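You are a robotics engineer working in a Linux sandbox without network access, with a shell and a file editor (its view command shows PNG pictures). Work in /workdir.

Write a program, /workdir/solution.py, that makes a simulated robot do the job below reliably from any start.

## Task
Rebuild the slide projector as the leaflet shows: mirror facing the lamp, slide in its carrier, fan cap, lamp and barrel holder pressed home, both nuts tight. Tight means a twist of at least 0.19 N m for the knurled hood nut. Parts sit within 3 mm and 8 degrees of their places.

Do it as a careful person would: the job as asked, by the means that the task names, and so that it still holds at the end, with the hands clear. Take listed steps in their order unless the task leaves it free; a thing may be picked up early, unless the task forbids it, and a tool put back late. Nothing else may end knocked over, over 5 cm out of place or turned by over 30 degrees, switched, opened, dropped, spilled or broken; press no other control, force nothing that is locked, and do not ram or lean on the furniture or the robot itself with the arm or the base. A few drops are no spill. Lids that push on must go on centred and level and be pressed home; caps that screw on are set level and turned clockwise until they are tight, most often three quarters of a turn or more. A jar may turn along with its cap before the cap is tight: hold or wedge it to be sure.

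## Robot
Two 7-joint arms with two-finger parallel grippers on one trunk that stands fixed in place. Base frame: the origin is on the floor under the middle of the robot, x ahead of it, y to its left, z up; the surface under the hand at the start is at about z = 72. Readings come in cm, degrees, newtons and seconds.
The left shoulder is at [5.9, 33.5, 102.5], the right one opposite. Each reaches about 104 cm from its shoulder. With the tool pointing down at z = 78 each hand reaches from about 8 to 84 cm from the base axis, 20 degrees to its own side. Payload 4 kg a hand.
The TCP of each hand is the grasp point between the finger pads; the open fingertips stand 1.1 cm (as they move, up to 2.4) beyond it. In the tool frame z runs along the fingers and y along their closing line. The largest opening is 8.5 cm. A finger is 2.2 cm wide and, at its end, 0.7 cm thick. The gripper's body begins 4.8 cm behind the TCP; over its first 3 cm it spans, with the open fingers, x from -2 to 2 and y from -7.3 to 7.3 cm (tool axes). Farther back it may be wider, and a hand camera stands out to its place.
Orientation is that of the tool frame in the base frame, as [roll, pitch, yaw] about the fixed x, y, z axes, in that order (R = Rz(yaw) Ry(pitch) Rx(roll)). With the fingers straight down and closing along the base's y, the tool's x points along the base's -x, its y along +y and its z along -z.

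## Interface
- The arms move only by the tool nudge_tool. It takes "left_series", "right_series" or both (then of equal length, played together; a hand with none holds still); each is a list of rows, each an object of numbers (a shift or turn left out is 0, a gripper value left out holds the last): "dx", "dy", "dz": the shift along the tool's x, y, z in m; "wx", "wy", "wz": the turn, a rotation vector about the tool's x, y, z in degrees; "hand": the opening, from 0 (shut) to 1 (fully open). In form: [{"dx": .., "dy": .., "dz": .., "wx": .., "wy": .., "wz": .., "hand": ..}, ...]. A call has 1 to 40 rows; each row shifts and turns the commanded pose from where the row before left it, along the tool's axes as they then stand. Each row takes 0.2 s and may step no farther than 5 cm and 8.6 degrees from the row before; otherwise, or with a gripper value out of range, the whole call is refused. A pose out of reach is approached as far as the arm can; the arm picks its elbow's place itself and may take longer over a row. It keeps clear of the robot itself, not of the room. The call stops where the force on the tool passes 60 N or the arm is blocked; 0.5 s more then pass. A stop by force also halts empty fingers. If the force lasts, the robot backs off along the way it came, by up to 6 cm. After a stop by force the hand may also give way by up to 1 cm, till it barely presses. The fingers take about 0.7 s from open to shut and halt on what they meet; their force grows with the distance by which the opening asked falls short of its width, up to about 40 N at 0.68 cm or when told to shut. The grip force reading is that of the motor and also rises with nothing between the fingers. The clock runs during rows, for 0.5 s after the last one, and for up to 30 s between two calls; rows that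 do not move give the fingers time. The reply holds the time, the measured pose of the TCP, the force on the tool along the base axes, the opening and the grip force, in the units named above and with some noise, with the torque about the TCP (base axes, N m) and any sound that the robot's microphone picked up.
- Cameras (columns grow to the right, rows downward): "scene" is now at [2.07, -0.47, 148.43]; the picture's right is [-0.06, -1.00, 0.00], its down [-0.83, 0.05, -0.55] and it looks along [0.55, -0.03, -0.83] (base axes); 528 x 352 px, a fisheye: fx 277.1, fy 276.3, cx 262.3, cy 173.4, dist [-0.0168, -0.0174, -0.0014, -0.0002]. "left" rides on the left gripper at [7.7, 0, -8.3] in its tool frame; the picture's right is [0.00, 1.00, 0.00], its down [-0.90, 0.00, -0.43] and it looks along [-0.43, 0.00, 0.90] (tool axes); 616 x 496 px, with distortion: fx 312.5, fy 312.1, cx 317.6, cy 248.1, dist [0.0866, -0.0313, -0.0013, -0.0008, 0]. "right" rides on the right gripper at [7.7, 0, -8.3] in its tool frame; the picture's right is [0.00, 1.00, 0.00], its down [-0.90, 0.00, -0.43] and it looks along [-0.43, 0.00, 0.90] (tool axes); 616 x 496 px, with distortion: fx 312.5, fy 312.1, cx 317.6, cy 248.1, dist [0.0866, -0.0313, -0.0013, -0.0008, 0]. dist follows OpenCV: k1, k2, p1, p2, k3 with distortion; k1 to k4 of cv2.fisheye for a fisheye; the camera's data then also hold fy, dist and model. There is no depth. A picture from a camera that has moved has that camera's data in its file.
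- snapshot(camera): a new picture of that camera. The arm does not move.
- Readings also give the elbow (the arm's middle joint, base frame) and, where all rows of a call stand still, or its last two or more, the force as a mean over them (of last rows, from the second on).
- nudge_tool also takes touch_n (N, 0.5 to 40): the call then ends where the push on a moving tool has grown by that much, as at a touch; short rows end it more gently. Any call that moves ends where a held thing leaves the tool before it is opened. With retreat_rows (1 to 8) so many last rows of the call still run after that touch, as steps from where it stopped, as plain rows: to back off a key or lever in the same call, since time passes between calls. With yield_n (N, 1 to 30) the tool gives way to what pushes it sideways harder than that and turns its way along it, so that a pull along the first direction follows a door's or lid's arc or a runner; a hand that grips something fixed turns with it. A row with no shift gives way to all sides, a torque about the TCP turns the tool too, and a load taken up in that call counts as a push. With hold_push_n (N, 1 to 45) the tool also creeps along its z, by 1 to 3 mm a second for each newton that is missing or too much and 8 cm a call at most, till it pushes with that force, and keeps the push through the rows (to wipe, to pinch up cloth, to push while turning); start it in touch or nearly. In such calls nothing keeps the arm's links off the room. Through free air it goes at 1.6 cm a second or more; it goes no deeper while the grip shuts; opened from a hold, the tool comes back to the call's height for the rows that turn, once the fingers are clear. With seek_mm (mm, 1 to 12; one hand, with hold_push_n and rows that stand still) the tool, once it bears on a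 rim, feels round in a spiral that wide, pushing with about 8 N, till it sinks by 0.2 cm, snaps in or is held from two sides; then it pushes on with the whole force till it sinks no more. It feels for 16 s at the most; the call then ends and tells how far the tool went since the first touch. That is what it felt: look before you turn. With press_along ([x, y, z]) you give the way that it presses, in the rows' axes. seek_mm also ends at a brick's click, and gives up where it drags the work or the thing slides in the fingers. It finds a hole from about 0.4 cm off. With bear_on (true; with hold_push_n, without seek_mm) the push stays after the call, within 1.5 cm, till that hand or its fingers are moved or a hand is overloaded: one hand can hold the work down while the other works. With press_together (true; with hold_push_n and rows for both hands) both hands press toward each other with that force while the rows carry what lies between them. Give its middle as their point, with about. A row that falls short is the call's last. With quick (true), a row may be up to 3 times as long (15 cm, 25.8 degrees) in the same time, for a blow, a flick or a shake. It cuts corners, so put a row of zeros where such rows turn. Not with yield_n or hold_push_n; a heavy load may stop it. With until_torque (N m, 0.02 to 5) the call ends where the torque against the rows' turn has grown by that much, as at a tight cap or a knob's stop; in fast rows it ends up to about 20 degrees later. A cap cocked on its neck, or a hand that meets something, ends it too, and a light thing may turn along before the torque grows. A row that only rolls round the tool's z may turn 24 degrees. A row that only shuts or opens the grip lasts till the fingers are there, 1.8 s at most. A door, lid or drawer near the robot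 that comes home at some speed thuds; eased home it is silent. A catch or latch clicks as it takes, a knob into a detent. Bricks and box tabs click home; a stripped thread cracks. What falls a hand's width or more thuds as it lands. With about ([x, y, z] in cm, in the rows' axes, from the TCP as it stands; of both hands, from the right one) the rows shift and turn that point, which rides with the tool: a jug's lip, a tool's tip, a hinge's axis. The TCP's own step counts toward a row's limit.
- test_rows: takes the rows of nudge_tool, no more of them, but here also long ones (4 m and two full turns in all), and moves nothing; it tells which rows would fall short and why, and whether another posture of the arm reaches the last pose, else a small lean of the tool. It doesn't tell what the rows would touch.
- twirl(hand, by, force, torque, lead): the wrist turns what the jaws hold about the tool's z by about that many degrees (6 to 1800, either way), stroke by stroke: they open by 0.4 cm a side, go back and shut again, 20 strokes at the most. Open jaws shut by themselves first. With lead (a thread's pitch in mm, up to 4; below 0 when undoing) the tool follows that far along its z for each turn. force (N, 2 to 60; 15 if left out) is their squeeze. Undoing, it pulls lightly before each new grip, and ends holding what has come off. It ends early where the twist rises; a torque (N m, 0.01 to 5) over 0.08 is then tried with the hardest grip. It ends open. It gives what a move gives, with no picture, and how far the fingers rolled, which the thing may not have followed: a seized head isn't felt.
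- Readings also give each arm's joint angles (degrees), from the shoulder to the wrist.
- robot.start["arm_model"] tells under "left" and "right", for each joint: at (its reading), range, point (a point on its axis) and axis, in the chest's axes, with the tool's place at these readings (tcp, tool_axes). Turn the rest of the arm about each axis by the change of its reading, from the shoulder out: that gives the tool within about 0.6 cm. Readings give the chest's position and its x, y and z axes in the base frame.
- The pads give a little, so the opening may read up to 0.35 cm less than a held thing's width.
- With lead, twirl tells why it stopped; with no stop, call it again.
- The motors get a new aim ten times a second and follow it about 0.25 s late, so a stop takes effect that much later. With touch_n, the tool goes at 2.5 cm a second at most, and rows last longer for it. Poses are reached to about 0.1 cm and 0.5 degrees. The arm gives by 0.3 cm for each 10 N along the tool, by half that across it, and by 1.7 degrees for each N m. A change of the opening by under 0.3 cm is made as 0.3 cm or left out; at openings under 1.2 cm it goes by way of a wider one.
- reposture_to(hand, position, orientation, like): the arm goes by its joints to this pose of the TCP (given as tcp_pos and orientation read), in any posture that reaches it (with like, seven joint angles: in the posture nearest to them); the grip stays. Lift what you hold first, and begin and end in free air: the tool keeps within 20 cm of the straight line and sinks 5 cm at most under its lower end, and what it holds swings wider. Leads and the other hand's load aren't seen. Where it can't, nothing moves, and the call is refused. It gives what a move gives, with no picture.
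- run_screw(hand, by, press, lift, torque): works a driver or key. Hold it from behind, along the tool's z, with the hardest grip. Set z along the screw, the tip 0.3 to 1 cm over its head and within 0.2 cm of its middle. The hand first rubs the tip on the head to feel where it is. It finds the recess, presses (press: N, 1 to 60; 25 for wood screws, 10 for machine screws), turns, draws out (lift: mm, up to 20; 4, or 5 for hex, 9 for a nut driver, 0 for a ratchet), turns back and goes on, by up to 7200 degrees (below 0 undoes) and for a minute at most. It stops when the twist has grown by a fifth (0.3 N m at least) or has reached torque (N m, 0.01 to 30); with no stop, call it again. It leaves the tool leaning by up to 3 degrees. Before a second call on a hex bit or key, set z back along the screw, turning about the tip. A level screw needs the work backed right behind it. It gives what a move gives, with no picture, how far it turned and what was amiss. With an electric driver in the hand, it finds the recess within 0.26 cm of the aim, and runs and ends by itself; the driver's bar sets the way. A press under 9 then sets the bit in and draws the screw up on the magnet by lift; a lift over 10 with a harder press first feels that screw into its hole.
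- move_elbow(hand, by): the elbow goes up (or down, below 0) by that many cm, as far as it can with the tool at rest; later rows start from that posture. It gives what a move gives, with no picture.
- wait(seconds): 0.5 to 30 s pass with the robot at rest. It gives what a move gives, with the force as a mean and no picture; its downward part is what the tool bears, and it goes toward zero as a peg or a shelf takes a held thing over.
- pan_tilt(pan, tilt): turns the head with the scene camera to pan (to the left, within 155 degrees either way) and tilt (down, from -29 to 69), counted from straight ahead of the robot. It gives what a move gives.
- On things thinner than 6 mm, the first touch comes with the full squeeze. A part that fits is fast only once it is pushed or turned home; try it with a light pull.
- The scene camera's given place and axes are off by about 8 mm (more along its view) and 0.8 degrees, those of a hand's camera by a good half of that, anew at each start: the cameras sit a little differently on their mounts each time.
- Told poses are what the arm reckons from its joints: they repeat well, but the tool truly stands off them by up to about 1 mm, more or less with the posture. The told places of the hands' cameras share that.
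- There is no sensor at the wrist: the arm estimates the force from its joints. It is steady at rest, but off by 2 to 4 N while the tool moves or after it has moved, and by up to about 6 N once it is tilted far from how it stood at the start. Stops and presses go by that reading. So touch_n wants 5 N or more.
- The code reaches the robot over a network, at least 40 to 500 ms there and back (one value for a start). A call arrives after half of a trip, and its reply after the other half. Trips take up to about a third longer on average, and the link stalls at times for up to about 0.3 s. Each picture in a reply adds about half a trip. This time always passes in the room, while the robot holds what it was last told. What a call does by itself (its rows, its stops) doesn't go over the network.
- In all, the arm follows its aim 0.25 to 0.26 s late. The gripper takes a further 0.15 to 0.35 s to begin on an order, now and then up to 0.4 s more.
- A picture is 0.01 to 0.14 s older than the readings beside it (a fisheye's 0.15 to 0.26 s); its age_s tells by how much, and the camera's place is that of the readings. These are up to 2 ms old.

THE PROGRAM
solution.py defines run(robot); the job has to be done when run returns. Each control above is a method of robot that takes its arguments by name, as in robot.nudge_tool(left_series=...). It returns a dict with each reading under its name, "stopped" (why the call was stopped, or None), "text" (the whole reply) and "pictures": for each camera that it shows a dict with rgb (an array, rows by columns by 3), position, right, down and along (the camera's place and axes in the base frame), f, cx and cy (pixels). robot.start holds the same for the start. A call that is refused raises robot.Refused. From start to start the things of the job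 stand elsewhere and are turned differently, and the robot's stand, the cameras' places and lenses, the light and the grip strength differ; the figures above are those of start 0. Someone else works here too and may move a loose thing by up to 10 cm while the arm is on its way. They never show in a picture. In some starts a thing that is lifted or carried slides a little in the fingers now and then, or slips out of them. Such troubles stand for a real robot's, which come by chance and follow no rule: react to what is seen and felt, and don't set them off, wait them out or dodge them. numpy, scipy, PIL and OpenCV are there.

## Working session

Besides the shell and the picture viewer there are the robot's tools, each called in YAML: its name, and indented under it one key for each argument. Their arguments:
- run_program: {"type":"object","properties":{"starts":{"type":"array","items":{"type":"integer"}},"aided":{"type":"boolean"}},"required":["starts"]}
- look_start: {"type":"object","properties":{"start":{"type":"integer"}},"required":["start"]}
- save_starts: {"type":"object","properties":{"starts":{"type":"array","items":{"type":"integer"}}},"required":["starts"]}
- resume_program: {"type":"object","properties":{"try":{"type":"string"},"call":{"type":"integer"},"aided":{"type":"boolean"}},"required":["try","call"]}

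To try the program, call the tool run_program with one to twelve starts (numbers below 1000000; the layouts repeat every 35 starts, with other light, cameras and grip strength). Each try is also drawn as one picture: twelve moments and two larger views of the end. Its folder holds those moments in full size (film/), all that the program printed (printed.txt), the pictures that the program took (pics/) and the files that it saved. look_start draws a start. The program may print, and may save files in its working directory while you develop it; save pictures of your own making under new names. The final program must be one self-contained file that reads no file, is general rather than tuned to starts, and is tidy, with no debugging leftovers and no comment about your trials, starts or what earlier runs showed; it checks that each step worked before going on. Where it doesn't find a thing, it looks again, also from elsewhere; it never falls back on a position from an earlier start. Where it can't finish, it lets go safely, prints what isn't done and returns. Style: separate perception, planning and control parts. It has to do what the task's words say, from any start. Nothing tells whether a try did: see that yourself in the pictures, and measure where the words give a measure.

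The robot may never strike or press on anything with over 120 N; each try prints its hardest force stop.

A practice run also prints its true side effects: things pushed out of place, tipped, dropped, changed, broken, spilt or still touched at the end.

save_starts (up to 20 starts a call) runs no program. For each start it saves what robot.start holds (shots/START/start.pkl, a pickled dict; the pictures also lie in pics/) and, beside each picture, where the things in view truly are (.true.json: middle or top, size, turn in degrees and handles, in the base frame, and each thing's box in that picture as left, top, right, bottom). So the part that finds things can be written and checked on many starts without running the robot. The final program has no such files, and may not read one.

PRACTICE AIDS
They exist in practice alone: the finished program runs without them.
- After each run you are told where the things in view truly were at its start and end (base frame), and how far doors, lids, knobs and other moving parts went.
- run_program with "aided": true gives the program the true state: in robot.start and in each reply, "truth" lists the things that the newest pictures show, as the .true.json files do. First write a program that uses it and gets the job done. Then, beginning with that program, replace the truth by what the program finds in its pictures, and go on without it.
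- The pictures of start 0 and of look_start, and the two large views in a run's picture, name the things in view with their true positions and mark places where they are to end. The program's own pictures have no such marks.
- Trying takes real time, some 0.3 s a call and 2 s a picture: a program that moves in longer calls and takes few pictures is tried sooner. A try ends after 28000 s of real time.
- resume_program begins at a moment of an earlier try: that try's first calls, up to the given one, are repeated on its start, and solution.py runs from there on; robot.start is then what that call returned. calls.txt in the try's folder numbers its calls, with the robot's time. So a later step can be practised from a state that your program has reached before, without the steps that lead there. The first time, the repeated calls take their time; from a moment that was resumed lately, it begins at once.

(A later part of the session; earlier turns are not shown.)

```bash
cd /workdir && cat src/40_search.py src/75_rig.py
```

```text
# ======================================================================================
# Perception: the search for things
# ======================================================================================

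CELL = 0.5
BENCH_GRID = np.dstack(np.meshgrid(np.arange(20, 106, CELL), np.arange(-72, 72, CELL), indexing="ij"))


def relief(world, without):
    """The height of the table or of the known things on it, over the bench grid."""
    heights = np.full(BENCH_GRID.shape[:2], world.level, np.float32)
    for thing in world.known(without):
        points = apply(thing.pose, thing.kind.shape.cloud)
        cells = np.round((points[:, :2] - BENCH_GRID[0, 0]) / CELL).astype(int)
        np.maximum.at(heights, tuple(np.clip(cells, 0, np.subtract(heights.shape, 1)).T), points[:, 2])
    return cv2.morphologyEx(heights, cv2.MORPH_CLOSE, np.ones((3, 3)))


def likely_places(thing, views, world, count):
    """The points on the relief over which the views show a patch of the thing's colour."""
    kind = thing.kind
    extent = np.ptp(np.vstack([s.points for s in kind.shape.solids if s.colour == kind.mark]), axis=0)
    ground = np.dstack([BENCH_GRID, relief(world, [thing])])
    total, weight = np.zeros((2, *ground.shape[:2]), np.float32)
    for view in views:
        window = Window(view, world, [thing], view.eye + view.pose[:3, 2], 1.0, 170)
        pixels = window.project(ground + Z * min(0.6 * extent.min(), 0.6 * extent[2])) + window.half
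        seen = sample(np.float32(window.visible), pixels) * (abs(pixels - window.half).max(-1) < window.half)
        total += seen * sample(np.maximum(window.evidence(kind.mark), 0), pixels)
        weight += seen
    width = 0.35 * np.sort(extent)[1] / CELL
    inner, outer = (cv2.GaussianBlur(total, (0, 0), blur) / (cv2.GaussianBlur(weight, (0, 0), blur) + 0.5)
                    for blur in (width, 2.5 * width))
    patches = inner - 1.3 * outer
    peaks = patches == cv2.dilate(patches, np.ones((2 * int(2 * width) + 3,) * 2))
    peaks &= patches > max(0.005, 0.25 * patches.max())
    peaks &= ground[..., 2] < relief(world, [thing, *world.loose()]) + 0.3
    return ground[peaks][np.argsort(-patches[peaks])[:count]]


def best_views(views, point, count):
    """The views that show the point largest, those in which the fingers hide it last."""
    def rank(view):
        around = point + 1.5 * np.vstack([np.eye(3)[:2], -np.eye(3)[:2], Z])
        return view.in_sight(around, [view.fingers]).mean() / np.linalg.norm(view.eye - point)
    ranks = [rank(view) for view in views]
    return [views[k] for k in np.argsort(ranks)[::-1][:count] if ranks[k] > 0]


def upright(down):
    """The least turn that makes this direction point down."""
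    axis = np.cross(down, -Z)
    return turn(unit(axis) if np.linalg.norm(axis) > 1e-6 else X, angle_between(down, -Z))


def resting_turns(kind):
    step = np.clip(60 / kind.shape.radius, 4, 15)
    return [turn(Z, yaw) @ upright(down) for down in kind.downs
            for yaw in np.arange(0, 360 / (kind.folds if abs(down[2]) > 0.999 else 1), step)]


def grain(shape):
    """The size of a pixel, in cm, that is fine enough for judging this shape by its colours."""
    return min(shape.radius / 16, 0.2 + shape.radius / 50)


def windows_on(thing, middle, views, world, margin):
    size = grain(thing.kind.shape)
    half = int(1.2 * (thing.kind.shape.radius + margin) / size)
    return [Window(view, world, [thing], middle, half * size / np.linalg.norm(view.eye - middle), half)
            for view in views]


def slide_stencils(thing, place, turns, views, world):
    """For each turn the resting pose near a place whose colours suit the views best; the best first."""
    shape = thing.kind.shape
    margin, half = min(0.6 * shape.radius + 0.8, 7), int(1.2 * shape.radius / grain(shape))
    middle = place + Z * shape.half_size.min()
    windows = windows_on(thing, middle, views, world, margin)
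    across = np.arange(-margin, margin, grain(shape))
    shifts = np.array(list(product(across, across, np.arange(-1.2, 1.21, 0.4)))).reshape(-1, 7, 3)
    pixels = [window.project(middle + shifts) + window.half - half for window in windows]
    worth = {colour: np.clip(np.mean(shape.skin[2] == colour), 0.01, 1) ** -0.5 for colour in shape.colours}
    found = []
    for rotation in turns:
        pose = pose_of(middle, rotation[:3, :3]) @ shift(*-shape.middle)
        rise = Z * (place[2] - apply(pose, shape.corners)[:, 2].min())
        score = 0
        for window, at in zip(windows, pixels):
            matches = sum(worth[colour] * cv2.matchTemplate(window.evidence(colour), stencil, cv2.TM_CCORR)
                          for colour, stencil in window.stencils(shape, pose, half).items())
            score = score + sample(matches, at + window.project(middle + rise))
        score = score * (1 - 0.12 * abs(shifts[..., 2]))
        found.append((score.max(), shift(*shifts.reshape(-1, 3)[score.argmax()] + rise) @ pose))
    return [pose for score, pose in sorted(found, key=lambda entry: -entry[0]) if score > 0]


def shortlist(poses, count):
    """The first few poses, and the first for each side that may be down."""
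    sides = [tuple(pose[2, :3].round(1) + 0.0) for pose in poses]
    return [pose for k, pose in enumerate(poses) if k < count or sides[k] not in sides[:k]]


def coarse_poses(thing, place, turns, views, world, count):
    """Slide the stencils twice, since their perspective is right only near where they start."""
    poses = slide_stencils(thing, place, turns, views, world)
    if poses:
        place = np.r_[apply(poses[0], thing.kind.shape.middle)[:2], place[2]]
        poses = slide_stencils(thing, place, shortlist(poses, 4 * count), views, world)
    return shortlist(poses, count)


def colour_agreement(thing, pose, views, world):
    """The mean evidence for the thing's colours where the pose puts them."""
    total = area = 0.0
    for window in windows_on(thing, apply(pose, thing.kind.shape.middle), views, world, 0):
        for colour, stencil in window.stencils(thing.kind.shape, pose).items():
            total, area = total + (stencil * window.evidence(colour)).sum(), area + (stencil * window.visible).sum()
    return total / (area + 10)


def footing(thing, pose, world):
    """Near 1 where the thing stands on the table or a fixture and reaches into nothing, else less."""
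    points = apply(pose, thing.kind.shape.cloud)
    gaps = {other: other.kind.shape.gap_to(apply(inverse(other.pose), points), 3) for other in world.known([thing])}
    afloat = min([points[:, 2].min() - world.level] + [gaps[other] for other in world.known([thing, *world.loose()])])
    return 1 / (1 + (max(abs(afloat), -min(gaps.values(), default=0)) / 0.9) ** 4)


def refine(thing, pose, views, world, spread=None):
    """Fit the edges from a rough pose, and weigh the colours and the footing there."""
    if not views:
        return Fit(pose)
    tilt = min(12, 40 / thing.kind.shape.radius ** 1.5)
    pixel = min(np.linalg.norm(view.eye - pose[:3, 3]) / view.focal[0] for view in views)
    reaches = np.geomspace(np.clip(0.6 / pixel, 6, 10), 2, 6)
    spread = spread or (1, 1, 0.5, tilt, tilt, 10)
    fit = fit_edges(thing.kind.shape, pose, views, spread, reaches, world.screens([thing]))
    fit.colours = colour_agreement(thing, fit.pose, views, world)
    if thing in world.loose():
        fit.footing = footing(thing, fit.pose, world)
    return fit


def best_of(fits):
    return max(fits, key=lambda fit: fit.merit, default=Fit())


def fit_near(thing, place, views, world):
    """The best fit of the thing as it rests near a place."""
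    views = best_views(views, place + Z, 3)
    poses = coarse_poses(thing, place, resting_turns(thing.kind), views, world, 5) if views else []
    return best_of(refine(thing, pose, views, world) for pose in poses)


def fit_leaning(thing, place, views, world):
    """The best fit of the thing near a place in any attitude, as when it leans on something."""
    turns = Rotation.random(600 // min(thing.kind.folds, 4), 0).as_matrix()
    poses = slide_stencils(thing, place, [pose_of(rotation=rotation) for rotation in turns], views, world)
    return best_of(refine(thing, pose, views, world) for pose in poses[:80])


def measure(thing, views, world):
    """The best fit of a thing in close views of the place where it is believed to be."""
    if thing.carrier is not None:
        return best_of(refine(thing, shift(z=proud) @ thing.pose, views, world) for proud in (0, 0.35, 0.8))
    foot = np.r_[thing.middle[:2], apply(thing.pose, thing.kind.shape.corners)[:, 2].min()]
    fit = best_of([refine(thing, thing.pose, views, world), fit_near(thing, foot, views, world)])
    if thing in world.parts and not fit.convinces and (fit.colours > 0 or foot[2] > world.level + 2):
        foot[:2] = apply(fit.pose, thing.kind.shape.middle)[:2]
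        fit = best_of([fit, fit_leaning(thing, foot, views, world)])
    return fit


def follow(fixture, views, world, play):
    """Fit the base or the rack, which may have crept by about play; tells whether it still seems to be there."""
    spread = (play, play, 0.04, 0.03, 0.03, 2 * play)
    fit = fit_edges(fixture.kind.shape, fixture.pose, views, spread, (6, 4, 3, 2, 2), world.screens([fixture]))
    if fit.support > 0.35:
        world.move(fixture, fit.pose)
    fixture.doubted = fit.support < 0.3 and fit.seen > 300
    return not fixture.doubted


def search(thing, views, world, refuted=()):
    """The best fit of the thing anywhere in the views but at the refuted places."""
    places = [place for place in likely_places(thing, views, world, 4 + len(refuted))
              if all(np.linalg.norm(place[:2] - other[:2]) > 2.5 for other in refuted)]
    return best_of(fit_near(thing, place, views, world) for place in places[:4])


def search_by_edges(part, place, views, world):
    """The best fit of the part on the table all round a place, going by its edges: shade can hide its colours."""
    place, shape = np.r_[place[:2], world.level], part.kind.shape
    shifts = np.array([(x, y, 0) for x, y in product(np.arange(-11, 11, CELL), repeat=2)])
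    windows = [Window(view, world, [part, *world.loose()], place, 0.9, 280) for view in views]
    found = []
    for rotation in resting_turns(part.kind):
        pose, scores = lying_at(part.kind, rotation, place), np.zeros(len(shifts))
        for window, contour in zip(windows, [Contour(view, shape, pose, []) for view in views]):
            some = slice(None, None, len(contour.points) // 40 + 1)
            if len(contour.points) > 3:
                scores += window.edge_agreement(apply(pose, contour.points[some]),
                                                contour.tangents[some] @ pose[:3, :3].T, shifts)
        found.append((scores.max(), shift(*shifts[scores.argmax()]) @ pose))
    return best_of(refine(part, pose, views, world) for _, pose in sorted(found, key=lambda entry: -entry[0])[:30])


def search_rack(plate, views, world):
    """The plate's fit in the rack, when the free slots are shared out among all the missing plates."""
    missing = [part for part in world.parts if part.kind in PLATES and part.pose is None]
    fits = [[Fit() for _ in RACK_SLOTS] for _ in missing]
    for (row, part), (column, (slot, half)) in product(enumerate(missing), enumerate(RACK_SLOTS)):
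        pose = world.rack.pose @ slot
        if part.kind.shape.half_size[0] < half and all(apart(pose, thing.pose)[0] > 1 for thing in world.known()):
            fits[row][column] = refine(part, pose, best_views(views, pose[:3, 3], 3), world, (0.2, 0.2, 0.1, 1, 2, 2))
    _, columns = linear_sum_assignment([[fit.merit for fit in row] for row in fits], maximize=True)
    return fits[missing.index(plate)][columns[missing.index(plate)]]


def disc_contrast(thing, face, radii, view, world):
    """How much a disc on a face, whose z is its normal, stands out from its rim; None if that is hidden."""
    circle = rotations(Z, np.arange(0, 360, 10)) @ X
    rings = apply(face, np.multiply.outer(radii, circle))
    seen = np.all([view.in_sight(ring, [view.fingers, *world.screens([thing])]) for ring in rings], 0)
    if seen.sum() < 6 or unit(view.eye - face[:3, 3]) @ face[:3, 2] < 0.25:
        return None
    inner, rim = np.log(sample(view.soft, view.project(rings[:, seen])) + 8)
    return np.median(abs(inner - rim).max(-1))


def is_reversed(part, views, world):
    """Whether the mirror's pane or the cap's hole is on the other side than its pose says."""
    if part.kind is MIRROR:
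        faces, radii, usual = [turn(Y, 90 * side) @ shift(z=0.32) for side in (1, -1)], (1.6, 2.2), 0.2
    elif part.kind is CAP:
        faces, radii, usual = [turn(X, 180), shift(z=1.18)], (0.1, 0.55), 0.4
    else:
        return False
    votes = 0.0
    for (face, side), view in product(zip(faces, (1, -1)), views):
        contrast = disc_contrast(part, part.pose @ face, radii, view, world)
        votes += 0 if contrast is None else side * (contrast - usual)
    return votes < 0


def reverse(part, world):
    """Note that the part is the other way round; the plates in the rack all face the same way."""
    middle = shift(*part.kind.shape.middle)
    flip = middle @ turn(X, 180) @ inverse(middle) if part.kind is CAP else turn(Z, 180)
    for thing in world.known():
        if thing is part or thing.carrier is part.carrier is world.rack:
            thing.pose = thing.pose @ flip


def settled(kind, pose):
    """The pose without the slight tilt by which it may differ from one of rest."""
    down, rests = -pose[2, :3], [*np.eye(3), *-np.eye(3)]
    if kind.rolls:
        rests = [np.r_[np.hypot(*d[:2]) * unit(down[:2]), d[2]] for d in kind.downs]
    rest = min(rests, key=lambda d: angle_between(d, down))
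    if angle_between(rest, down) > 3 + 6 / kind.shape.radius:
        return pose
    middle = shift(*apply(pose, kind.shape.middle))
    return middle @ upright(pose[:3, :3] @ rest) @ inverse(middle) @ pose


def fit_in_hand(part, hold, view, world):
    """The part's pose in the tool's frame; it may have slid between the pads, most likely downward, or swung."""
    shape, up = part.kind.shape, view.tool[2, :3] * (1, 0, 1)
    pinch, middle = shift(z=fingertip(view.gap) - 0.8), apply(hold, shape.middle)
    swing = np.r_[np.cross(np.radians(Y), middle - pinch[:3, 3]), Y]
    screens = [(other, inverse(view.tool) @ pose, margin) for other, pose, margin in world.screens()]

    def fit_from(drop, pitch):
        start = shift(*-drop * up) @ pinch @ turn(Y, pitch) @ inverse(pinch) @ hold
        ways = np.vstack([np.diag((0.3, 0.04, 0.3, 0.3, 0.2, 0.3)), 4 * np.sign(pitch) * swing])
        fit = fit_edges(shape, start, [view.from_tool()], ways, (8, 6, 4, 3, 2, 2), screens)
        colours = colour_agreement(part, view.tool @ fit.pose, [view], world)
        return fit.support + 0.7 * colours - 0.1 * apart(hold, fit.pose)[0] - 0.15 * (pitch != 0), fit

    fits = [fit_from(drop, 0) for drop in (0, 0.35, 0.7)]
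    if max(fit.support for _, fit in fits) < 0.55:
        fits += [fit_from(drop, pitch) for drop, pitch in product((-0.5, 0, 0.5, 1.1), (0, -7, 7, -16, 16))]
    _, fit = max(fits, key=lambda entry: entry[0])

    # One view tells distance poorly: a part that only looks a little nearer or farther has not moved.
    sight, move = unit(middle - view.camera.mount[:3, 3]), apply(fit.pose, shape.middle) - middle
    farther = move @ sight
    if abs(np.cross(move, sight)[1]) < 0.12 and abs(farther) < 0.5:
        fit.pose = shift(*-farther * sight) @ fit.pose
    return fit


def turn_to_pins(lamp, views, world):
    """The lamp's pose, turned about its axis to where the views show its pins."""
    scores = []
    for angle in range(0, 180, 2):
        pose, score = lamp.pose @ turn(Z, angle), 0.0
        screens = [(LAMP_BODY, pose, 0.02), *world.screens([lamp])]
        for view in views:
            fit = fit_edges(LAMP_PINS, pose, [view], (0.07, 0.07, 0.07, 0.01, 0.01, 0.01), (3, 2), screens)
            score += fit.support * fit.seen / (fit.seen + 15)
        scores.append(score)
    return lamp.pose @ turn(Z, 2 * gaussian_filter1d(scores, 1.5, mode="wrap").argmax())


def find_leaflet(views, world):
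    """The leaflet stands behind the base; it only matters as something to keep clear of."""
    pose = world.base.pose @ shift(3, 32)
    near = best_views(views, apply(pose, (0, -10, 2)), 4)
    turns = [turn(Z, yaw) @ pose for yaw in range(-6, 7, 2)]
    pose = (coarse_poses(world.leaflet, pose[:3, 3], turns, near, world, 2) + [pose])[0]
    pose[2, 3] = world.level
    return fit_edges(LEAFLET.shape, pose, near, (2, 2, 0.01, 0.01, 0.01, 2), (12, 9, 6, 4)).pose


# ======================================================================================
# Control: moving about and looking
# ======================================================================================

SURVEY = [(40, 37, 80), (70, 37, 97), (70, 12, 97), (40, 12, 80)]       # x, y outward and dip of the views
SECOND_SURVEY = [(42, 5, 70), (66, 3, 85), (80, 12, 105), (78, 32, 100), (58, 42, 75), (42, 26, 90)]


class Rig:
    """Both arms, one at work and one parked, and what their cameras have found."""

    def __init__(self, robot):
        self.arms = [Arm(robot, "left"), Arm(robot, "right")]
        self.world = World()

    def use(self, arm):
        """Park the other arm, so that this one has the bench to itself."""
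        for other in self.arms:
            if other is not arm:
                self.park(other)
        arm.parked = False
        return arm

    def park(self, arm):
        if not arm.parked:
            self.travel(arm, shift(36, arm.outward * 50, 102) @ turn(X, 180))
            arm.parked = True

    def arm_for(self, point):
        """The arm on that side; near the middle, the one that is at work."""
        return self.use(max(self.arms, key=lambda arm: arm.outward * point[1] - 14 * arm.parked))

    def travel(self, arm, pose):
        """Go to a pose by a way that keeps the hand and its load clear of everything."""
        joints, costs = arm.kinematics.solve(pose)
        way = plan_way(arm.kinematics, Obstacles(self.world), arm.body, (arm.pose, arm.joints), (pose, joints[0]))
        if way is None or not np.isfinite(costs[0]):
            raise Setback("there is no clear way")
        for stop in way:
            if not arm.go(*stop) and (arm.stopped or apart(arm.pose, stop[0])[0] > 1):
                if arm.load is not None and not arm.holding:
                    raise Setback(f"the {arm.load.kind.name} slipped from the fingers")
                raise Setback(f"the {arm.side} arm stopped on its way")

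    def survey(self, arm, stations):
        """Views of the bench from above, on this arm's side."""
        views = []
        self.use(arm)
        for x, y, dip in stations:
            try:
                self.travel(arm, viewing_pose((x, arm.outward * y, self.world.level), 38, 180, dip))
                views.append(arm.look())
            except Setback as setback:
                print(f"One view is left out: {setback}.")
        return views

    def look_at(self, arm, thing, count, distance=None):
        """Close views of a thing from different sides, as far as there is room for them."""
        views = []
        if arm.gap < FULL_GAP - 0.2:
            arm.set_gap(FULL_GAP)
        for _ in range(count):
            pose = plan_look(arm, self.world, thing, views, distance or 17 + 0.7 * thing.kind.shape.radius)
            if pose is not None:
                self.travel(arm, pose)
                views.append(arm.look())
        return views

    def get_bearings(self):
        """Look over the bench, calibrate both cameras on the base and find all the things; tells that it is done."""
        world, views = self.world, []
        for stations in (SURVEY, SECOND_SURVEY):
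            for arm in self.arms:
                own = self.survey(arm, stations)
                if not own:
                    raise Setback(f"the {arm.side} arm cannot look over the bench")
                learn_table_colour(own)
                find_pads(own)
                views += own
            fit = search(world.base, views, world)
            if fit.merit > SURE:
                break
        else:
            raise Setback("the projector base is not to be seen")
        world.base.pose = world.bench.pose = fit.pose
        world.leaflet.pose = find_leaflet(views, world)
        self.spot(world.parts[0], views)
        for arm in self.arms[::-1]:
            close = self.look_at(self.use(arm), world.base, 3, 26)
            if not close:
                raise Setback(f"the {arm.side} arm has no room to look at the base")
            world.base.pose = calibrate(close, world.base.pose, (6, 4, 3, 2, 2))
        world.level = world.base.pose[2, 3]
        world.base.pose = world.bench.pose = settled(BASE, world.base.pose)
        for thing in (world.board, world.rack, *world.parts):
            self.spot(thing, views)
        return True

    def spot(self, thing, views, refuted=(), least=FAINT):
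        """Search the views for a thing and note where it seems to be."""
        world = self.world
        thing.pose = thing.carrier = None
        if thing.kind in PLATES and world.rack.pose is not None:
            fit = search_rack(thing, views, world)
            if fit.merit > LIKELY or fit.suggests:
                thing.pose, thing.carrier = fit.pose, world.rack
                return
        fit = search(thing, views, world, refuted)
        thing.pose = fit.pose if fit.merit > least else None

    def locate(self, part):
        """Find a part and measure its pose from nearby."""
        world, refuted, surveys = self.world, [], [SURVEY, SECOND_SURVEY]
        for _ in range(8):
            if part.pose is None and surveys:
                arms, stations = sorted(self.arms, key=lambda arm: arm.parked), surveys.pop(0)
                self.spot(part, [view for arm in arms for view in self.survey(arm, stations)], refuted)
            if part.pose is None:
                continue
            views = self.look_at(self.arm_for(part.middle), part, 2)
            if part.carrier and not follow(part.carrier, views, world, 0.2):
                self.relocate(part.carrier)
                continue
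            fit = measure(part, views, world)
            if fit.convinces or part.carrier and fit.confirms:
                return self.take_note(part, fit.pose, views)
            refuted.append(part.middle)
            self.spot(part, views, refuted[:-1], LIKELY)
            fit = search_by_edges(part, refuted[0], views, world) if len(refuted) == 1 else Fit()
            if fit.convinces:
                part.pose, part.carrier = fit.pose, None
        raise Setback(f"the {part.kind.name} is not to be found")

    def take_note(self, part, pose, views):
        """Note a part's pose, which way round it is and what lies close by."""
        world = self.world
        pose = settled(part.kind, pose)
        part.pose = raised(pose, max(world.level - apply(pose, part.kind.shape.corners)[:, 2].min(), 0))
        if part.carrier is not world.base and is_reversed(part, views, world):
            reverse(part, world)
        if part.carrier is None:
            if part.kind is LAMP:
                part.pose = turn_to_pins(part, views, world)
            for other in world.neighbours(part, 4):
                fit = measure(other, views, world)
                if fit.convinces:
                    other.pose = fit.pose

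    def relocate(self, fixture):
        """Find the base or the rack, after it was moved, as one with the parts that sit in it."""
        seats = {part: inverse(fixture.pose) @ part.pose for part in self.world.known() if part.carrier is fixture}
        solids = [solid for part, seat in seats.items() for solid in moved(seat, part.kind.shape.solids)]
        shape = Shape(fixture.kind.shape.solids + solids, 0.3)
        whole = Thing(Kind(fixture.kind.name, shape, fixture.kind.mark), fixture.pose)
        pose, fixture.pose = fixture.pose, None
        for part in seats:
            part.pose = None
        try:
            self.locate(whole)
            pose, fixture.doubted = whole.pose, False
        finally:
            fixture.pose = pose
            for part, seat in seats.items():
                part.pose = pose @ seat
```

```bash
cd /workdir && cp -r src dev/src_038; cat dev/dbg.py; cat src/80_hands.py src/90_job.py
```

```text
# ---------------- dev only ----------------
import time as _time, pickle as _pickle, traceback as _tb
np.set_printoptions(suppress=True,linewidth=200,precision=2)
_LOG=open('log.txt','w',buffering=1);_S={'n':0,'t':0,'truth':{},'v':0,'t0':_time.time()}
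def _log(*a): print('[%d %.0f]'%(_S['n'],_S['t']),*a,file=_LOG)
def _p6(T): return np.r_[T[:3,3],rotation_vector(T)].round(2)
_call=Arm.call
def _logged_call(self,control,aim,**k):
    before=self.pose;r=_call(self,control,aim,**k);_S['n']+=1;_S['t']=self.reply['t']
    opts={a:b for a,b in k.items() if a not in('left_series','right_series','position','orientation','like','hand','press_along')}
    rows=k.get(self.side+'_series',[])
    if rows!=[{}] or opts: _log('   ',self.side[0],control[:6],len(rows),opts or '','d',(self.pose-before)[:3,3].round(2),'miss',None if aim is None else offset_between(aim,self.pose).round(2),'F',self.reading('contact_force'),'gap',self.gap,(self.stopped or '').split(': ')[-1][:60],*['%s=%s'%(a,b) for a,b in self.reply.items() if a not in _S['keys'] and 'allow' not in a and 'stopped' not in a and ('mean' not in a or 'hold_push_n' in k) and (self.side in a or not a.startswith(('left','right')))])
    if control=='twirl': _log('      TEXT',[l for l in self.reply['text'].split('\n') if not l.startswith(('left_','right_','chest','head','t:'))])
    return r
Arm.call=_logged_call
def _look(self):
    self.rows([{}],self.aim);o=self.robot.snapshot(camera=self.side);_S['n']+=1;pic=o['pictures'][self.side]
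    v=View(pic,self.camera,self.pose,self.gap);v.name=_S['n']
    cv2.imwrite('v%d.png'%v.name,pic['rgb'][...,::-1])
    _pickle.dump(dict(pic={k:x for k,x in pic.items() if k!='rgb'},side=self.side,tool=self.pose,gap=self.gap,truth=o.get('truth'),mount=self.camera.mount,table=self.camera.table_rgb,load=self.load and self.load.kind.name,hold=self.hold,level=_S['w'].level,
        world=[(t.kind.name,t.pose) for t in [_S['w'].bench]+_S['w'].known()]),open('v%d.pkl'%v.name,'wb'))
    _S['truth']=o.get('truth') or [];return v
Arm.look=_look
_NAMES={'projector base':'projector base','lens rack':'lens rack','fan wheel':'fan wheel','fan cap':'fan cap','lamp':'projector lamp','mirror':'lamp mirror','slide':'colour slide','hood':'lamp hood','hood nut':'knurled hood nut','parts board':'projector parts board'}
def _terr(kind,pose):
    c=apply(pose,kind.shape.middle);L=[np.array(t['centre'])-c for t in _S['truth'] if t['name']==_NAMES.get(kind.name,kind.name)]
    return 'true-fit %s'%min(L,key=np.linalg.norm).round(2) if L else ''
def _f(f): return 'sup %.2f seen %d col %.2f ft %.1f m %.2f'%(f.support,f.seen,f.colours,f.footing,f.merit)
def _wrap(name,after=None,before=None,owner=None):
    fn=getattr(owner,name) if owner else globals()[name]
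    def w(*a,**k):
        if before: before(*a,**k)
        r=fn(*a,**k)
        if after: after(r,*a,**k)
        return r
    setattr(owner,name,w) if owner else globals().__setitem__(name,w)
def _ln(T): return 'lean %.0f cam %+.1f hd %.0f'%(angle_between(T[:3,2],-Z),T[2,0],np.degrees(np.arctan2(T[1,0],T[0,0])))
_wrap('search',lambda f,th,V,*a,**k:_log(' search',th.kind.name,_f(f),None if f.pose is None else _p6(f.pose)))
_wrap('search_rack',lambda f,th,V,*a,**k:_log(' rack',th.kind.name,_f(f)))
_wrap('fit_in_hand',lambda f,p,h,v,w:_log('  hand v%d'%v.name,_f(f),offset_between(h,f.pose).round(2),_terr(p.kind,v.tool@f.pose)))
_wrap('disc_contrast',lambda r,th,f,*a:r is not None and _log(' contrast %.2f'%r,(inverse(th.pose)@f)[:3,2].round()))
_wrap('search_by_edges',lambda f,th,*a:_log('  edges',th.kind.name,_f(f),None if f.pose is None else _p6(f.pose)))
_wrap('fit_leaning',lambda f,th,*a:_log('  leaning',th.kind.name,_f(f)))
_wrap('plan_aside',lambda r,arms,w,p,cramped:_log(' aside',p.kind.name,cramped,r and (r.arm.side,round(r.cost,1),r.width)))
_wrap('reverse',lambda *a:_log(' REVERSED'))
_wrap('plan_transfer',lambda r,arms,w,p,*a:_log(' plan',r[1],r[0] and (r[0].arm.side,round(r[0].cost,1),r[0].width,_ln(r[0].start@inverse(r[0].hold)),_ln(r[0].goal@inverse(r[0].hold)))))
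_wrap('misfit',lambda r,p,g:_log(' located',p.kind.name,_p6(p.pose),'off goal',r[0].round(2),'%.1f'%r[1],_terr(p.kind,p.pose)))
_wrap('advance',before=lambda rig,p,s:_log('==',p.kind.name,'real %.0f'%(_time.time()-_S['t0'])))
_wrap('plan_drag',lambda r,arm,w,p:_log(' drag',p.kind.name,r and (_ln(r[0]),r[0][:3,3].round(1),r[1].round(1))))
for _n in('grasp','twist_in','insert','set_down','press_home','clear_hand','let_go'): _wrap(_n,before=lambda *a,_n=_n:_log(' -',_n))
_wrap('press_home',lambda r,*a:_log('  pressed',r))
_wrap('let_go',before=lambda arm,*a:_log('  part in base frame',_p6(inverse(_S['w'].base.pose)@arm.pose@arm.hold)))
_wrap('push_down',before=lambda arm,*a,**k:arm.load and _log('  part in base frame',_p6(inverse(_S['w'].base.pose)@arm.pose@arm.hold)))
_fe=fit_edges
def fit_edges(shape,pose,views,spread,*a,**k):
    f=_fe(shape,pose,views,spread,*a,**k)
    if __import__('sys')._getframe(1).f_code.co_name=='follow': _log('  base' if shape is BASE.shape else '  rack',_f(f),offset_between(pose,f.pose).round(2))
    return f
_rf=refine
def refine(th,pose,views,w,spread=None):
    import sys
    f=_rf(th,pose,views,w,spread)
    if sys._getframe(1).f_code.co_name in('grasp','measure'): _log('  refine',[v.name for v in views],_f(f),offset_between(pose,f.pose).round(2))
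    return f
_wrap('fit_near',lambda f,th,pl,V,w:len(V)<3 and _log('  near',_f(f),None if f.pose is None else _p6(f.pose)))
_si=Setback.__init__
Setback.__init__=lambda s,*a:(_log('!! SETBACK',*a),_si(s,*a))[1]
_wrap('__init__',lambda r,rig,robot:_S.update(w=rig.world,keys=set(robot.start)),owner=Rig)
_run=run
def run(robot):
    try: _run(robot)
    except Exception: _log(_tb.format_exc());print(_tb.format_exc()[-600:])
    _log('END real %.0f'%(_time.time()-_S['t0']))

import os as _os
def _save(rig,p,s):
    w=rig.world;T=[w.bench,w.leaflet,w.base,w.board,w.rack,*w.parts]
    _pickle.dump(dict(things=[(t.pose,T.index(t.carrier) if t.carrier else None) for t in T],fast=[t.fast for t in T],level=w.level,step=STEPS.index(s),start=_S['start'],
        arms=[(a.camera.mount,a.camera.table_rgb,a.parked) for a in rig.arms]),open('state%d.pkl'%_S['n'],'wb'))
_wrap('advance',before=_save)
_fp=advance
def advance(rig,p,s): return True if STEPS.index(s)<_S.get('skip',0) else _fp(rig,p,s)
_run2=run
def run(robot):
    global STEPS
    if robot.start['t']>0:
        tr,n,*fake=open('/workdir/dev/resume.txt').read().split();st=_pickle.load(open('/workdir/runs/%s/state%s.pkl'%(tr,n),'rb'));_S['n']=int(n)
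        for k,v in st['start'].items(): robot.start.setdefault(k,v)
        def gb(rig):
            w=rig.world;T=[w.bench,w.leaflet,w.base,w.board,w.rack,*w.parts];w.level=st['level']
            for t,(p,c) in zip(T,st['things']): t.pose,t.carrier=p,None if c is None else T[c]
            for a,x in zip(rig.arms,st['arms']): a.camera.mount,a.camera.table_rgb,a.parked=x
            for t,f in zip(T,st.get('fast',[])): t.fast=f
            for name in fake:
                t=getattr(w,name);w.move(t,offset_by(t.pose,np.array([3,-4,0,0,0,9.])))
            return True
        Rig.get_bearings=gb;_S['skip']=st['step']
    _S['start']={k:v for k,v in robot.start.items() if k in('arm_model','chest position','chest axes')}
    _run2(robot)


# ======================================================================================
# Control: picking, seating, pressing and screwing
# ======================================================================================

TOUCH, STUCK = 7, 14        # the forces at which a descent and a lift end
RUB, EASE = 7, 14           # the pushes that drag a part along and that ease it into its guides
SNAP, HOME = 25, 33         # the pushes that take a part home, in the fingers and then under the fingertips
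TIGHT, SAFE = 0.28, 0.45    # the twists (N m) to which a nut is run down and then made sure of


def come_down(arm, pose, gently):
    """Sink to a pose, slowly for the last cm that are given; tells if nothing was in the way."""
    if arm.pose[2, 3] > pose[2, 3] + gently + 0.3:
        arm.straight(raised(pose, gently), step=1.5, touch_n=12)
        if arm.stopped:
            return False
    arm.straight(pose, step=0.25, touch_n=TOUCH)
    return not arm.stopped


def rise(arm, height):
    arm.straight(raised(arm.aim, height), step=1.5)


def push_down(arm, force, towards=None):
    """Push down with a force, on the spot or while going sideways till the tool is over or under a pose."""
    rows = [{}] * 10 if towards is None else arm.rows_to(raised(towards, arm.aim[2, 3] - towards[2, 3]), 0.3)
    arm.rows(rows + [{}] * 2, None, hold_push_n=force, press_along=(-arm.pose[2, :3]).tolist())


def check_grip(arm):
    if not arm.holding:
        raise Setback(f"the {arm.load.kind.name} is not in the fingers")


def grasp(rig, part, transfer):
    """Come down over the part, after a last look, and shut the fingers on it."""
    arm, world, tool_in_part = rig.use(transfer.arm), rig.world, inverse(transfer.hold)
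    rig.travel(arm, raised(transfer.start @ tool_in_part, HOVER))
    fit = refine(part, transfer.start, [arm.look()], world, (0.3, 0.3, 0.08, 1, 1, 3))
    if fit.support < 0.4 or apart(fit.pose, transfer.start)[0] > 0.6:
        raise Setback(f"the {part.kind.name} is no longer where it was")
    tool = settled(part.kind, fit.pose) @ tool_in_part
    arm.set_gap(transfer.width + transfer.play)
    come_down(arm, tool, 1.2)
    if arm.pose[2, 3] > tool[2, 3] + 0.25:
        raise Setback(f"the fingers met something above the {part.kind.name}")
    arm.set_gap(0)
    arm.load, arm.hold, arm.width = part, transfer.hold, transfer.width
    part.pose, part.carrier, part.fast = None, None, False
    check_grip(arm)


def lift(arm, world):
    """Raise the held part clear of its place; one that is stuck is left there."""
    start, name = arm.aim, arm.load.kind.name
    arm.straight(raised(start, headroom(arm, world, start)), step=1.5, touch_n=STUCK)
    if arm.stopped and arm.holding and arm.pose[2, 3] < start[2, 3] + 2:
        come_down(arm, start, 2)
        let_go(arm)
        raise Setback(f"the {name} is stuck")
    watch_load(arm, world)


def headroom(arm, world, tool):
    """How far above this pose the hand and its load are well clear of everything."""
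    obstacles, body = Obstacles(world), arm.body
    return next((h for h in np.arange(4, 14, 0.5) if obstacles.clearance(body, raised(tool, h), 2.5) >= 2.5), 14)


def watch_load(arm, world):
    """Look at the held part and note how it sits in the fingers now."""
    view = arm.look()
    check_grip(arm)
    fit = fit_in_hand(arm.load, arm.hold, view, world)
    if fit.support > 0.35 + 0.15 * min(apart(fit.pose, arm.hold)[0], 1):
        arm.hold = fit.pose
    return view


def sight_base(arm, world, views):
    """Fit the base in the views of the very arm that is about to work on it."""
    for view in views:
        view.load = [(arm.load.kind.shape, view.tool @ arm.hold, 0.05)]
    if not follow(world.base, views, world, 0.08):
        raise Setback("the base is no longer where it was")


def let_go(arm):
    part, arm.load = arm.load, None
    part.pose = arm.pose @ arm.hold
    arm.set_gap(max(arm.width + RELEASE_PLAY, arm.gap))
    rise(arm, HOVER)


def set_down(rig, arm, goal):
    """Put the held part on the table."""
    rig.travel(arm, raised(goal @ inverse(arm.hold), 4))
    watch_load(arm, rig.world)
    come_down(arm, raised(goal @ inverse(arm.hold), -0.3), 1.1)
    let_go(arm)


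def put_aside(rig, part, transfer):
    grasp(rig, part, transfer)
    lift(transfer.arm, rig.world)
    set_down(rig, transfer.arm, transfer.goal)


def drag(rig, arm, part, tool, way):
    """Draw the part along under the shut fingertips."""
    rig.world.balked.append(tool)
    arm.set_gap(0)
    rig.travel(arm, raised(tool, 4))
    come_down(arm, raised(tool, -0.3), 1.8)
    push_down(arm, RUB, shift(*way) @ tool)
    rise(arm, HOVER)
    part.pose, part.carrier = shift(*way) @ part.pose, None


def make_room(rig, part):
    """Put aside a loose part that crowds this one, or the part itself; dragging takes turns with makeshift grasps."""
    world = rig.world
    for other in world.neighbours(part, 2.5):
        rig.locate(other)
        transfer = plan_aside(rig.arms, world, other, cramped=False)
        if transfer is not None:
            return put_aside(rig, other, transfer)
    transfer, arm = plan_aside(rig.arms, world, part, cramped=True), rig.arm_for(part.middle)
    part.rescues += 1
    if transfer is None or transfer.cost > MAKESHIFT and (part.rescues + part.kind.rolls) % 2:
        plan = plan_drag(arm, world, part)
        if plan is not None:
            return drag(rig, arm, part, *plan)
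    if transfer is None:
        raise Setback(f"there is no way to take hold of the {part.kind.name}")
    return put_aside(rig, part, transfer)


def has_reached(arm, tool, slack):
    miss = arm.pose[:3, 3] - tool[:3, 3]
    return miss[2] < slack and np.linalg.norm(miss[:2]) < 0.4


def twist_in(arm, world, tool, slack):
    """Turn the held lamp to and fro under a light push till its pins drop in; returns the seated tool's pose."""
    obstacles, lamp = Obstacles(world), tool @ arm.hold
    for yaw in np.r_[3:16:3, -3:-16:-3]:
        turned = lamp @ turn(Z, yaw) @ inverse(arm.hold)
        if not has_reached(arm, tool, slack) and obstacles.clearance(gripper(arm.gap), turned, 0.1) > 0:
            tool = turned
            push_down(arm, EASE, tool)
    return tool


def insert(rig, arm, goal, step):
    """Lower the held part into its seat; where it catches on a rim, lift it and aim a little to one side."""
    world, part = rig.world, arm.load
    seat = inverse(world.base.pose) @ goal

    def seated_tool():
        return world.base.pose @ seat @ inverse(arm.hold)

    rig.travel(arm, raised(seated_tool(), max(headroom(arm, world, seated_tool()), step.depth + 4)))
    views = [watch_load(arm, world)]
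    sight_base(arm, world, views)
    if not arm.straight(raised(seated_tool(), step.depth + 1.2), step=1.5, touch_n=12) and arm.stopped:
        raise Setback(f"the {part.kind.name} met something above its seat")
    sight_base(arm, world, views + [watch_load(arm, world)])
    shifts, trial = trial_shifts(arm.pose)[:5 if part.kind is LAMP else None], 0
    for _ in shifts:
        tool = shift(*shifts[trial]) @ seated_tool()
        arm.straight(raised(tool, step.depth + 0.6))
        come_down(arm, raised(tool, -0.3), step.depth + 1)
        if step.finish is not None or not has_reached(arm, tool, 0.3):
            push_down(arm, EASE)
        if part.kind is LAMP:
            tool = twist_in(arm, world, tool, step.slack)
        if has_reached(arm, tool, step.slack):
            if step.finish == "press":
                arm.straight(raised(arm.aim, tool[2, 3] - 0.4 - arm.aim[2, 3]), step=0.1, touch_n=SNAP)
            return
        rise(arm, tool[2, 3] + step.depth + 0.8 - arm.aim[2, 3])
        hold = arm.hold
        watch_load(arm, world)
        trial = 0 if apart(hold, arm.hold)[0] > 0.2 else trial + 1
    raise Setback(f"the {part.kind.name} does not go in")


def tighten(arm):
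    """Run the held nut down and then turn it a little farther; tells whether it came tight."""
    for _ in range(4):
        arm.call("twirl", None, hand=arm.side, by=1080, force=15, torque=TIGHT, lead=1.0)
        if arm.stopped:
            break
    if not any(sign in (arm.stopped or "") for sign in ("twist", "too hard")):
        return False
    arm.call("twirl", None, hand=arm.side, by=60, force=15, torque=SAFE, lead=1.0)
    return True


def clear_hand(rig, arm):
    """After a setback, put a held part aside, or note where a lost one may lie, and lift the hand."""
    world, part = rig.world, arm.load
    world.balked.append(arm.pose)
    if part is not None and not arm.holding:
        part.pose, arm.load = landing_pose(part.kind, arm.pose @ arm.hold, world), None
        arm.set_gap(arm.width + RELEASE_PLAY)
    rise(arm, headroom(arm, world, arm.aim))
    if arm.load is not None:
        try:
            set_down(rig, arm, plan_rest(arm, world))
        except Setback:
            if arm.holding:
                come_down(arm, raised(arm.aim, world.level - apply(arm.aim, arm.body.corners)[:, 2].min()), 3)
            let_go(arm)


def press_home(rig, part, goal):
    """Press on the part's top with the shut fingertips; tells whether that top then is where it belongs."""
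    arm, world = rig.arm_for(part.middle), rig.world
    top = apply(goal, (0, 0, part.kind.shape.corners[:, 2].max()))
    obstacles = Obstacles(world, [part])
    poses = np.array([shift(*top) @ turn(Z, yaw) @ turn(X, 180) @ shift(z=-fingertip(0)) for yaw in range(0, 360, 15)])
    tool = handiest(arm, poses, 0, lambda pose: obstacles.clearance(gripper(0), pose, 0.2) >= 0.2)
    if tool is None:
        raise Setback(f"there is no room to press on the {part.kind.name}")
    arm.set_gap(0)
    rig.travel(arm, raised(tool, 4))
    if not come_down(arm, raised(tool, -0.6), 1.8):
        push_down(arm, HOME)
    proud = arm.pose[2, 3] - tool[2, 3]
    rise(arm, HOVER + 2)
    return abs(proud) < 0.22


# ======================================================================================
# The job
# ======================================================================================

@dataclass(frozen=True, eq=False)
class Step:
    kind: Kind
    seat: np.ndarray        # the part's pose in the frame of the base
    depth: float            # how far above its seat it meets its guides
    slack: float            # how far above its seat it may stop before it is let go
    finish: str = None      # "press" or "screw"


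STEPS = (Step(WHEEL, shift(FAN_X, 0, 4.2), 3.3, 0.9),
         Step(CAP, shift(FAN_X, 0, 6.7), 0.8, 0.45, "press"),
         Step(LAMP, shift(LAMP_X, 0, 4.31), 1.0, 0.65, "press"),
         Step(MIRROR, shift(MIRROR_X, 0, OPTICAL_AXIS), 2.0, 0.9),
         Step(BRASS_LENS, shift(BRASS_X, 0, OPTICAL_AXIS), 2.0, 0.9),
         Step(GREEN_FILTER, shift(GREEN_X, 0, OPTICAL_AXIS), 2.0, 0.9),
         Step(STEEL_LENS, shift(STEEL_X, 0, OPTICAL_AXIS), 2.0, 0.9),
         Step(HOOD, shift(-4.28, 0, DECK), 7.6, 0.45),
         Step(NUT, shift(POST_X, POST_Y, 10.85), 1.0, 0.88, "screw"),
         Step(NUT, shift(POST_X, -POST_Y, 10.85), 1.0, 0.88, "screw"),
         Step(CARRIER, shift(CARRIER_X, 0, DECK), 2.2, 0.9),
         Step(SLIDE, shift(CARRIER_X, 0, OPTICAL_AXIS), 3.8, 0.9),
         Step(BARREL, shift(8.62, 0, OPTICAL_AXIS) @ turn(Y, 90), 1.3, 0.25),
         Step(HOLDER, shift(CRADLE_X, 0, 4.99), 1.2, 0.75, "press"))
MOST_MOVES, MOST_SETBACKS = 22, 10      # for one step


def misfit(part, goal):
    """The shift and the angle by which a part is off its goal."""
    if part.kind.folds > 2:
        angle = angle_between(part.pose[:3, 2], goal[:3, 2])
    else:
        angle = min(apart(part.pose @ alike, goal)[1] for alike in part.kind.alike)
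    return part.middle - apply(goal, part.kind.shape.middle), angle


def make_fast(rig, arm, part, goal, step):
    """Let go of a part that is in its seat, having screwed it tight first or pressing it home afterwards."""
    part.carrier = rig.world.base
    if step.finish == "screw":
        part.fast = tighten(arm)
    if arm is not None:
        arm.straight(arm.pose)
        let_go(arm)
    part.pose = goal
    if step.finish == "press":
        part.fast = press_home(rig, part, goal)


def advance(rig, part, step):
    """Look at the part and do the next thing it needs; tells whether it needs nothing more."""
    world = rig.world
    if world.base.doubted:
        rig.relocate(world.base)
    rig.locate(part)
    goal = world.base.pose @ step.seat
    offset, angle = misfit(part, goal)
    in_line = np.linalg.norm(offset[:2]) < (0.6 if part.fast else 0.3)
    if in_line and abs(offset[2]) < 0.3 and angle < (12 if part.fast else 7) and (part.fast or step.finish is None):
        part.pose, part.carrier = goal, world.base
        return True
    begun = step.finish is not None and in_line and offset[2] < step.slack + 0.1 and angle < 12
    if begun and step.finish == "press":
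        make_fast(rig, None, part, goal, step)
        return False
    if begun:
        part.pose = raised(goal, offset[2])
    transfer, final = plan_transfer(rig.arms, world, part, goal, step.finish == "screw")
    if transfer is None:
        make_room(rig, part)
    elif not final:
        put_aside(rig, part, transfer)
    else:
        grasp(rig, part, transfer)
        if not begun:
            lift(transfer.arm, world)
            insert(rig, transfer.arm, transfer.goal, step)
        make_fast(rig, transfer.arm, part, transfer.goal, step)
    return False


def persist(rig, attempt):
    """Repeat the attempt, clearing the hands after each setback, till it tells that it is done."""
    setbacks = 0
    for _ in range(MOST_MOVES):
        try:
            if attempt():
                return True
        except Setback as setback:
            print(f"Setback: {setback}.")
            for arm in rig.arms:
                if not arm.parked:
                    clear_hand(rig, arm)
            setbacks += 1
            if setbacks == MOST_SETBACKS:
                break
    return False


def run(robot):
    """Get the bearings, take the steps in their order and clear the hands."""
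    rig, steps = Rig(robot), list(STEPS)
    parts = list(rig.world.parts)
    try:
        going = persist(rig, rig.get_bearings)
        while going and steps:
            part = next(part for part in parts if part.kind is steps[0].kind)
            going = persist(rig, lambda: advance(rig, part, steps[0]))
            if going:
                parts.remove(part)
                steps.pop(0)
        for arm in rig.arms:
            rig.park(arm)
    except Setback as setback:
        print(f"Stopped: {setback}.")
    print("Not done: " + ", ".join(step.kind.name for step in steps) + "." if steps else "The projector is rebuilt.")
```

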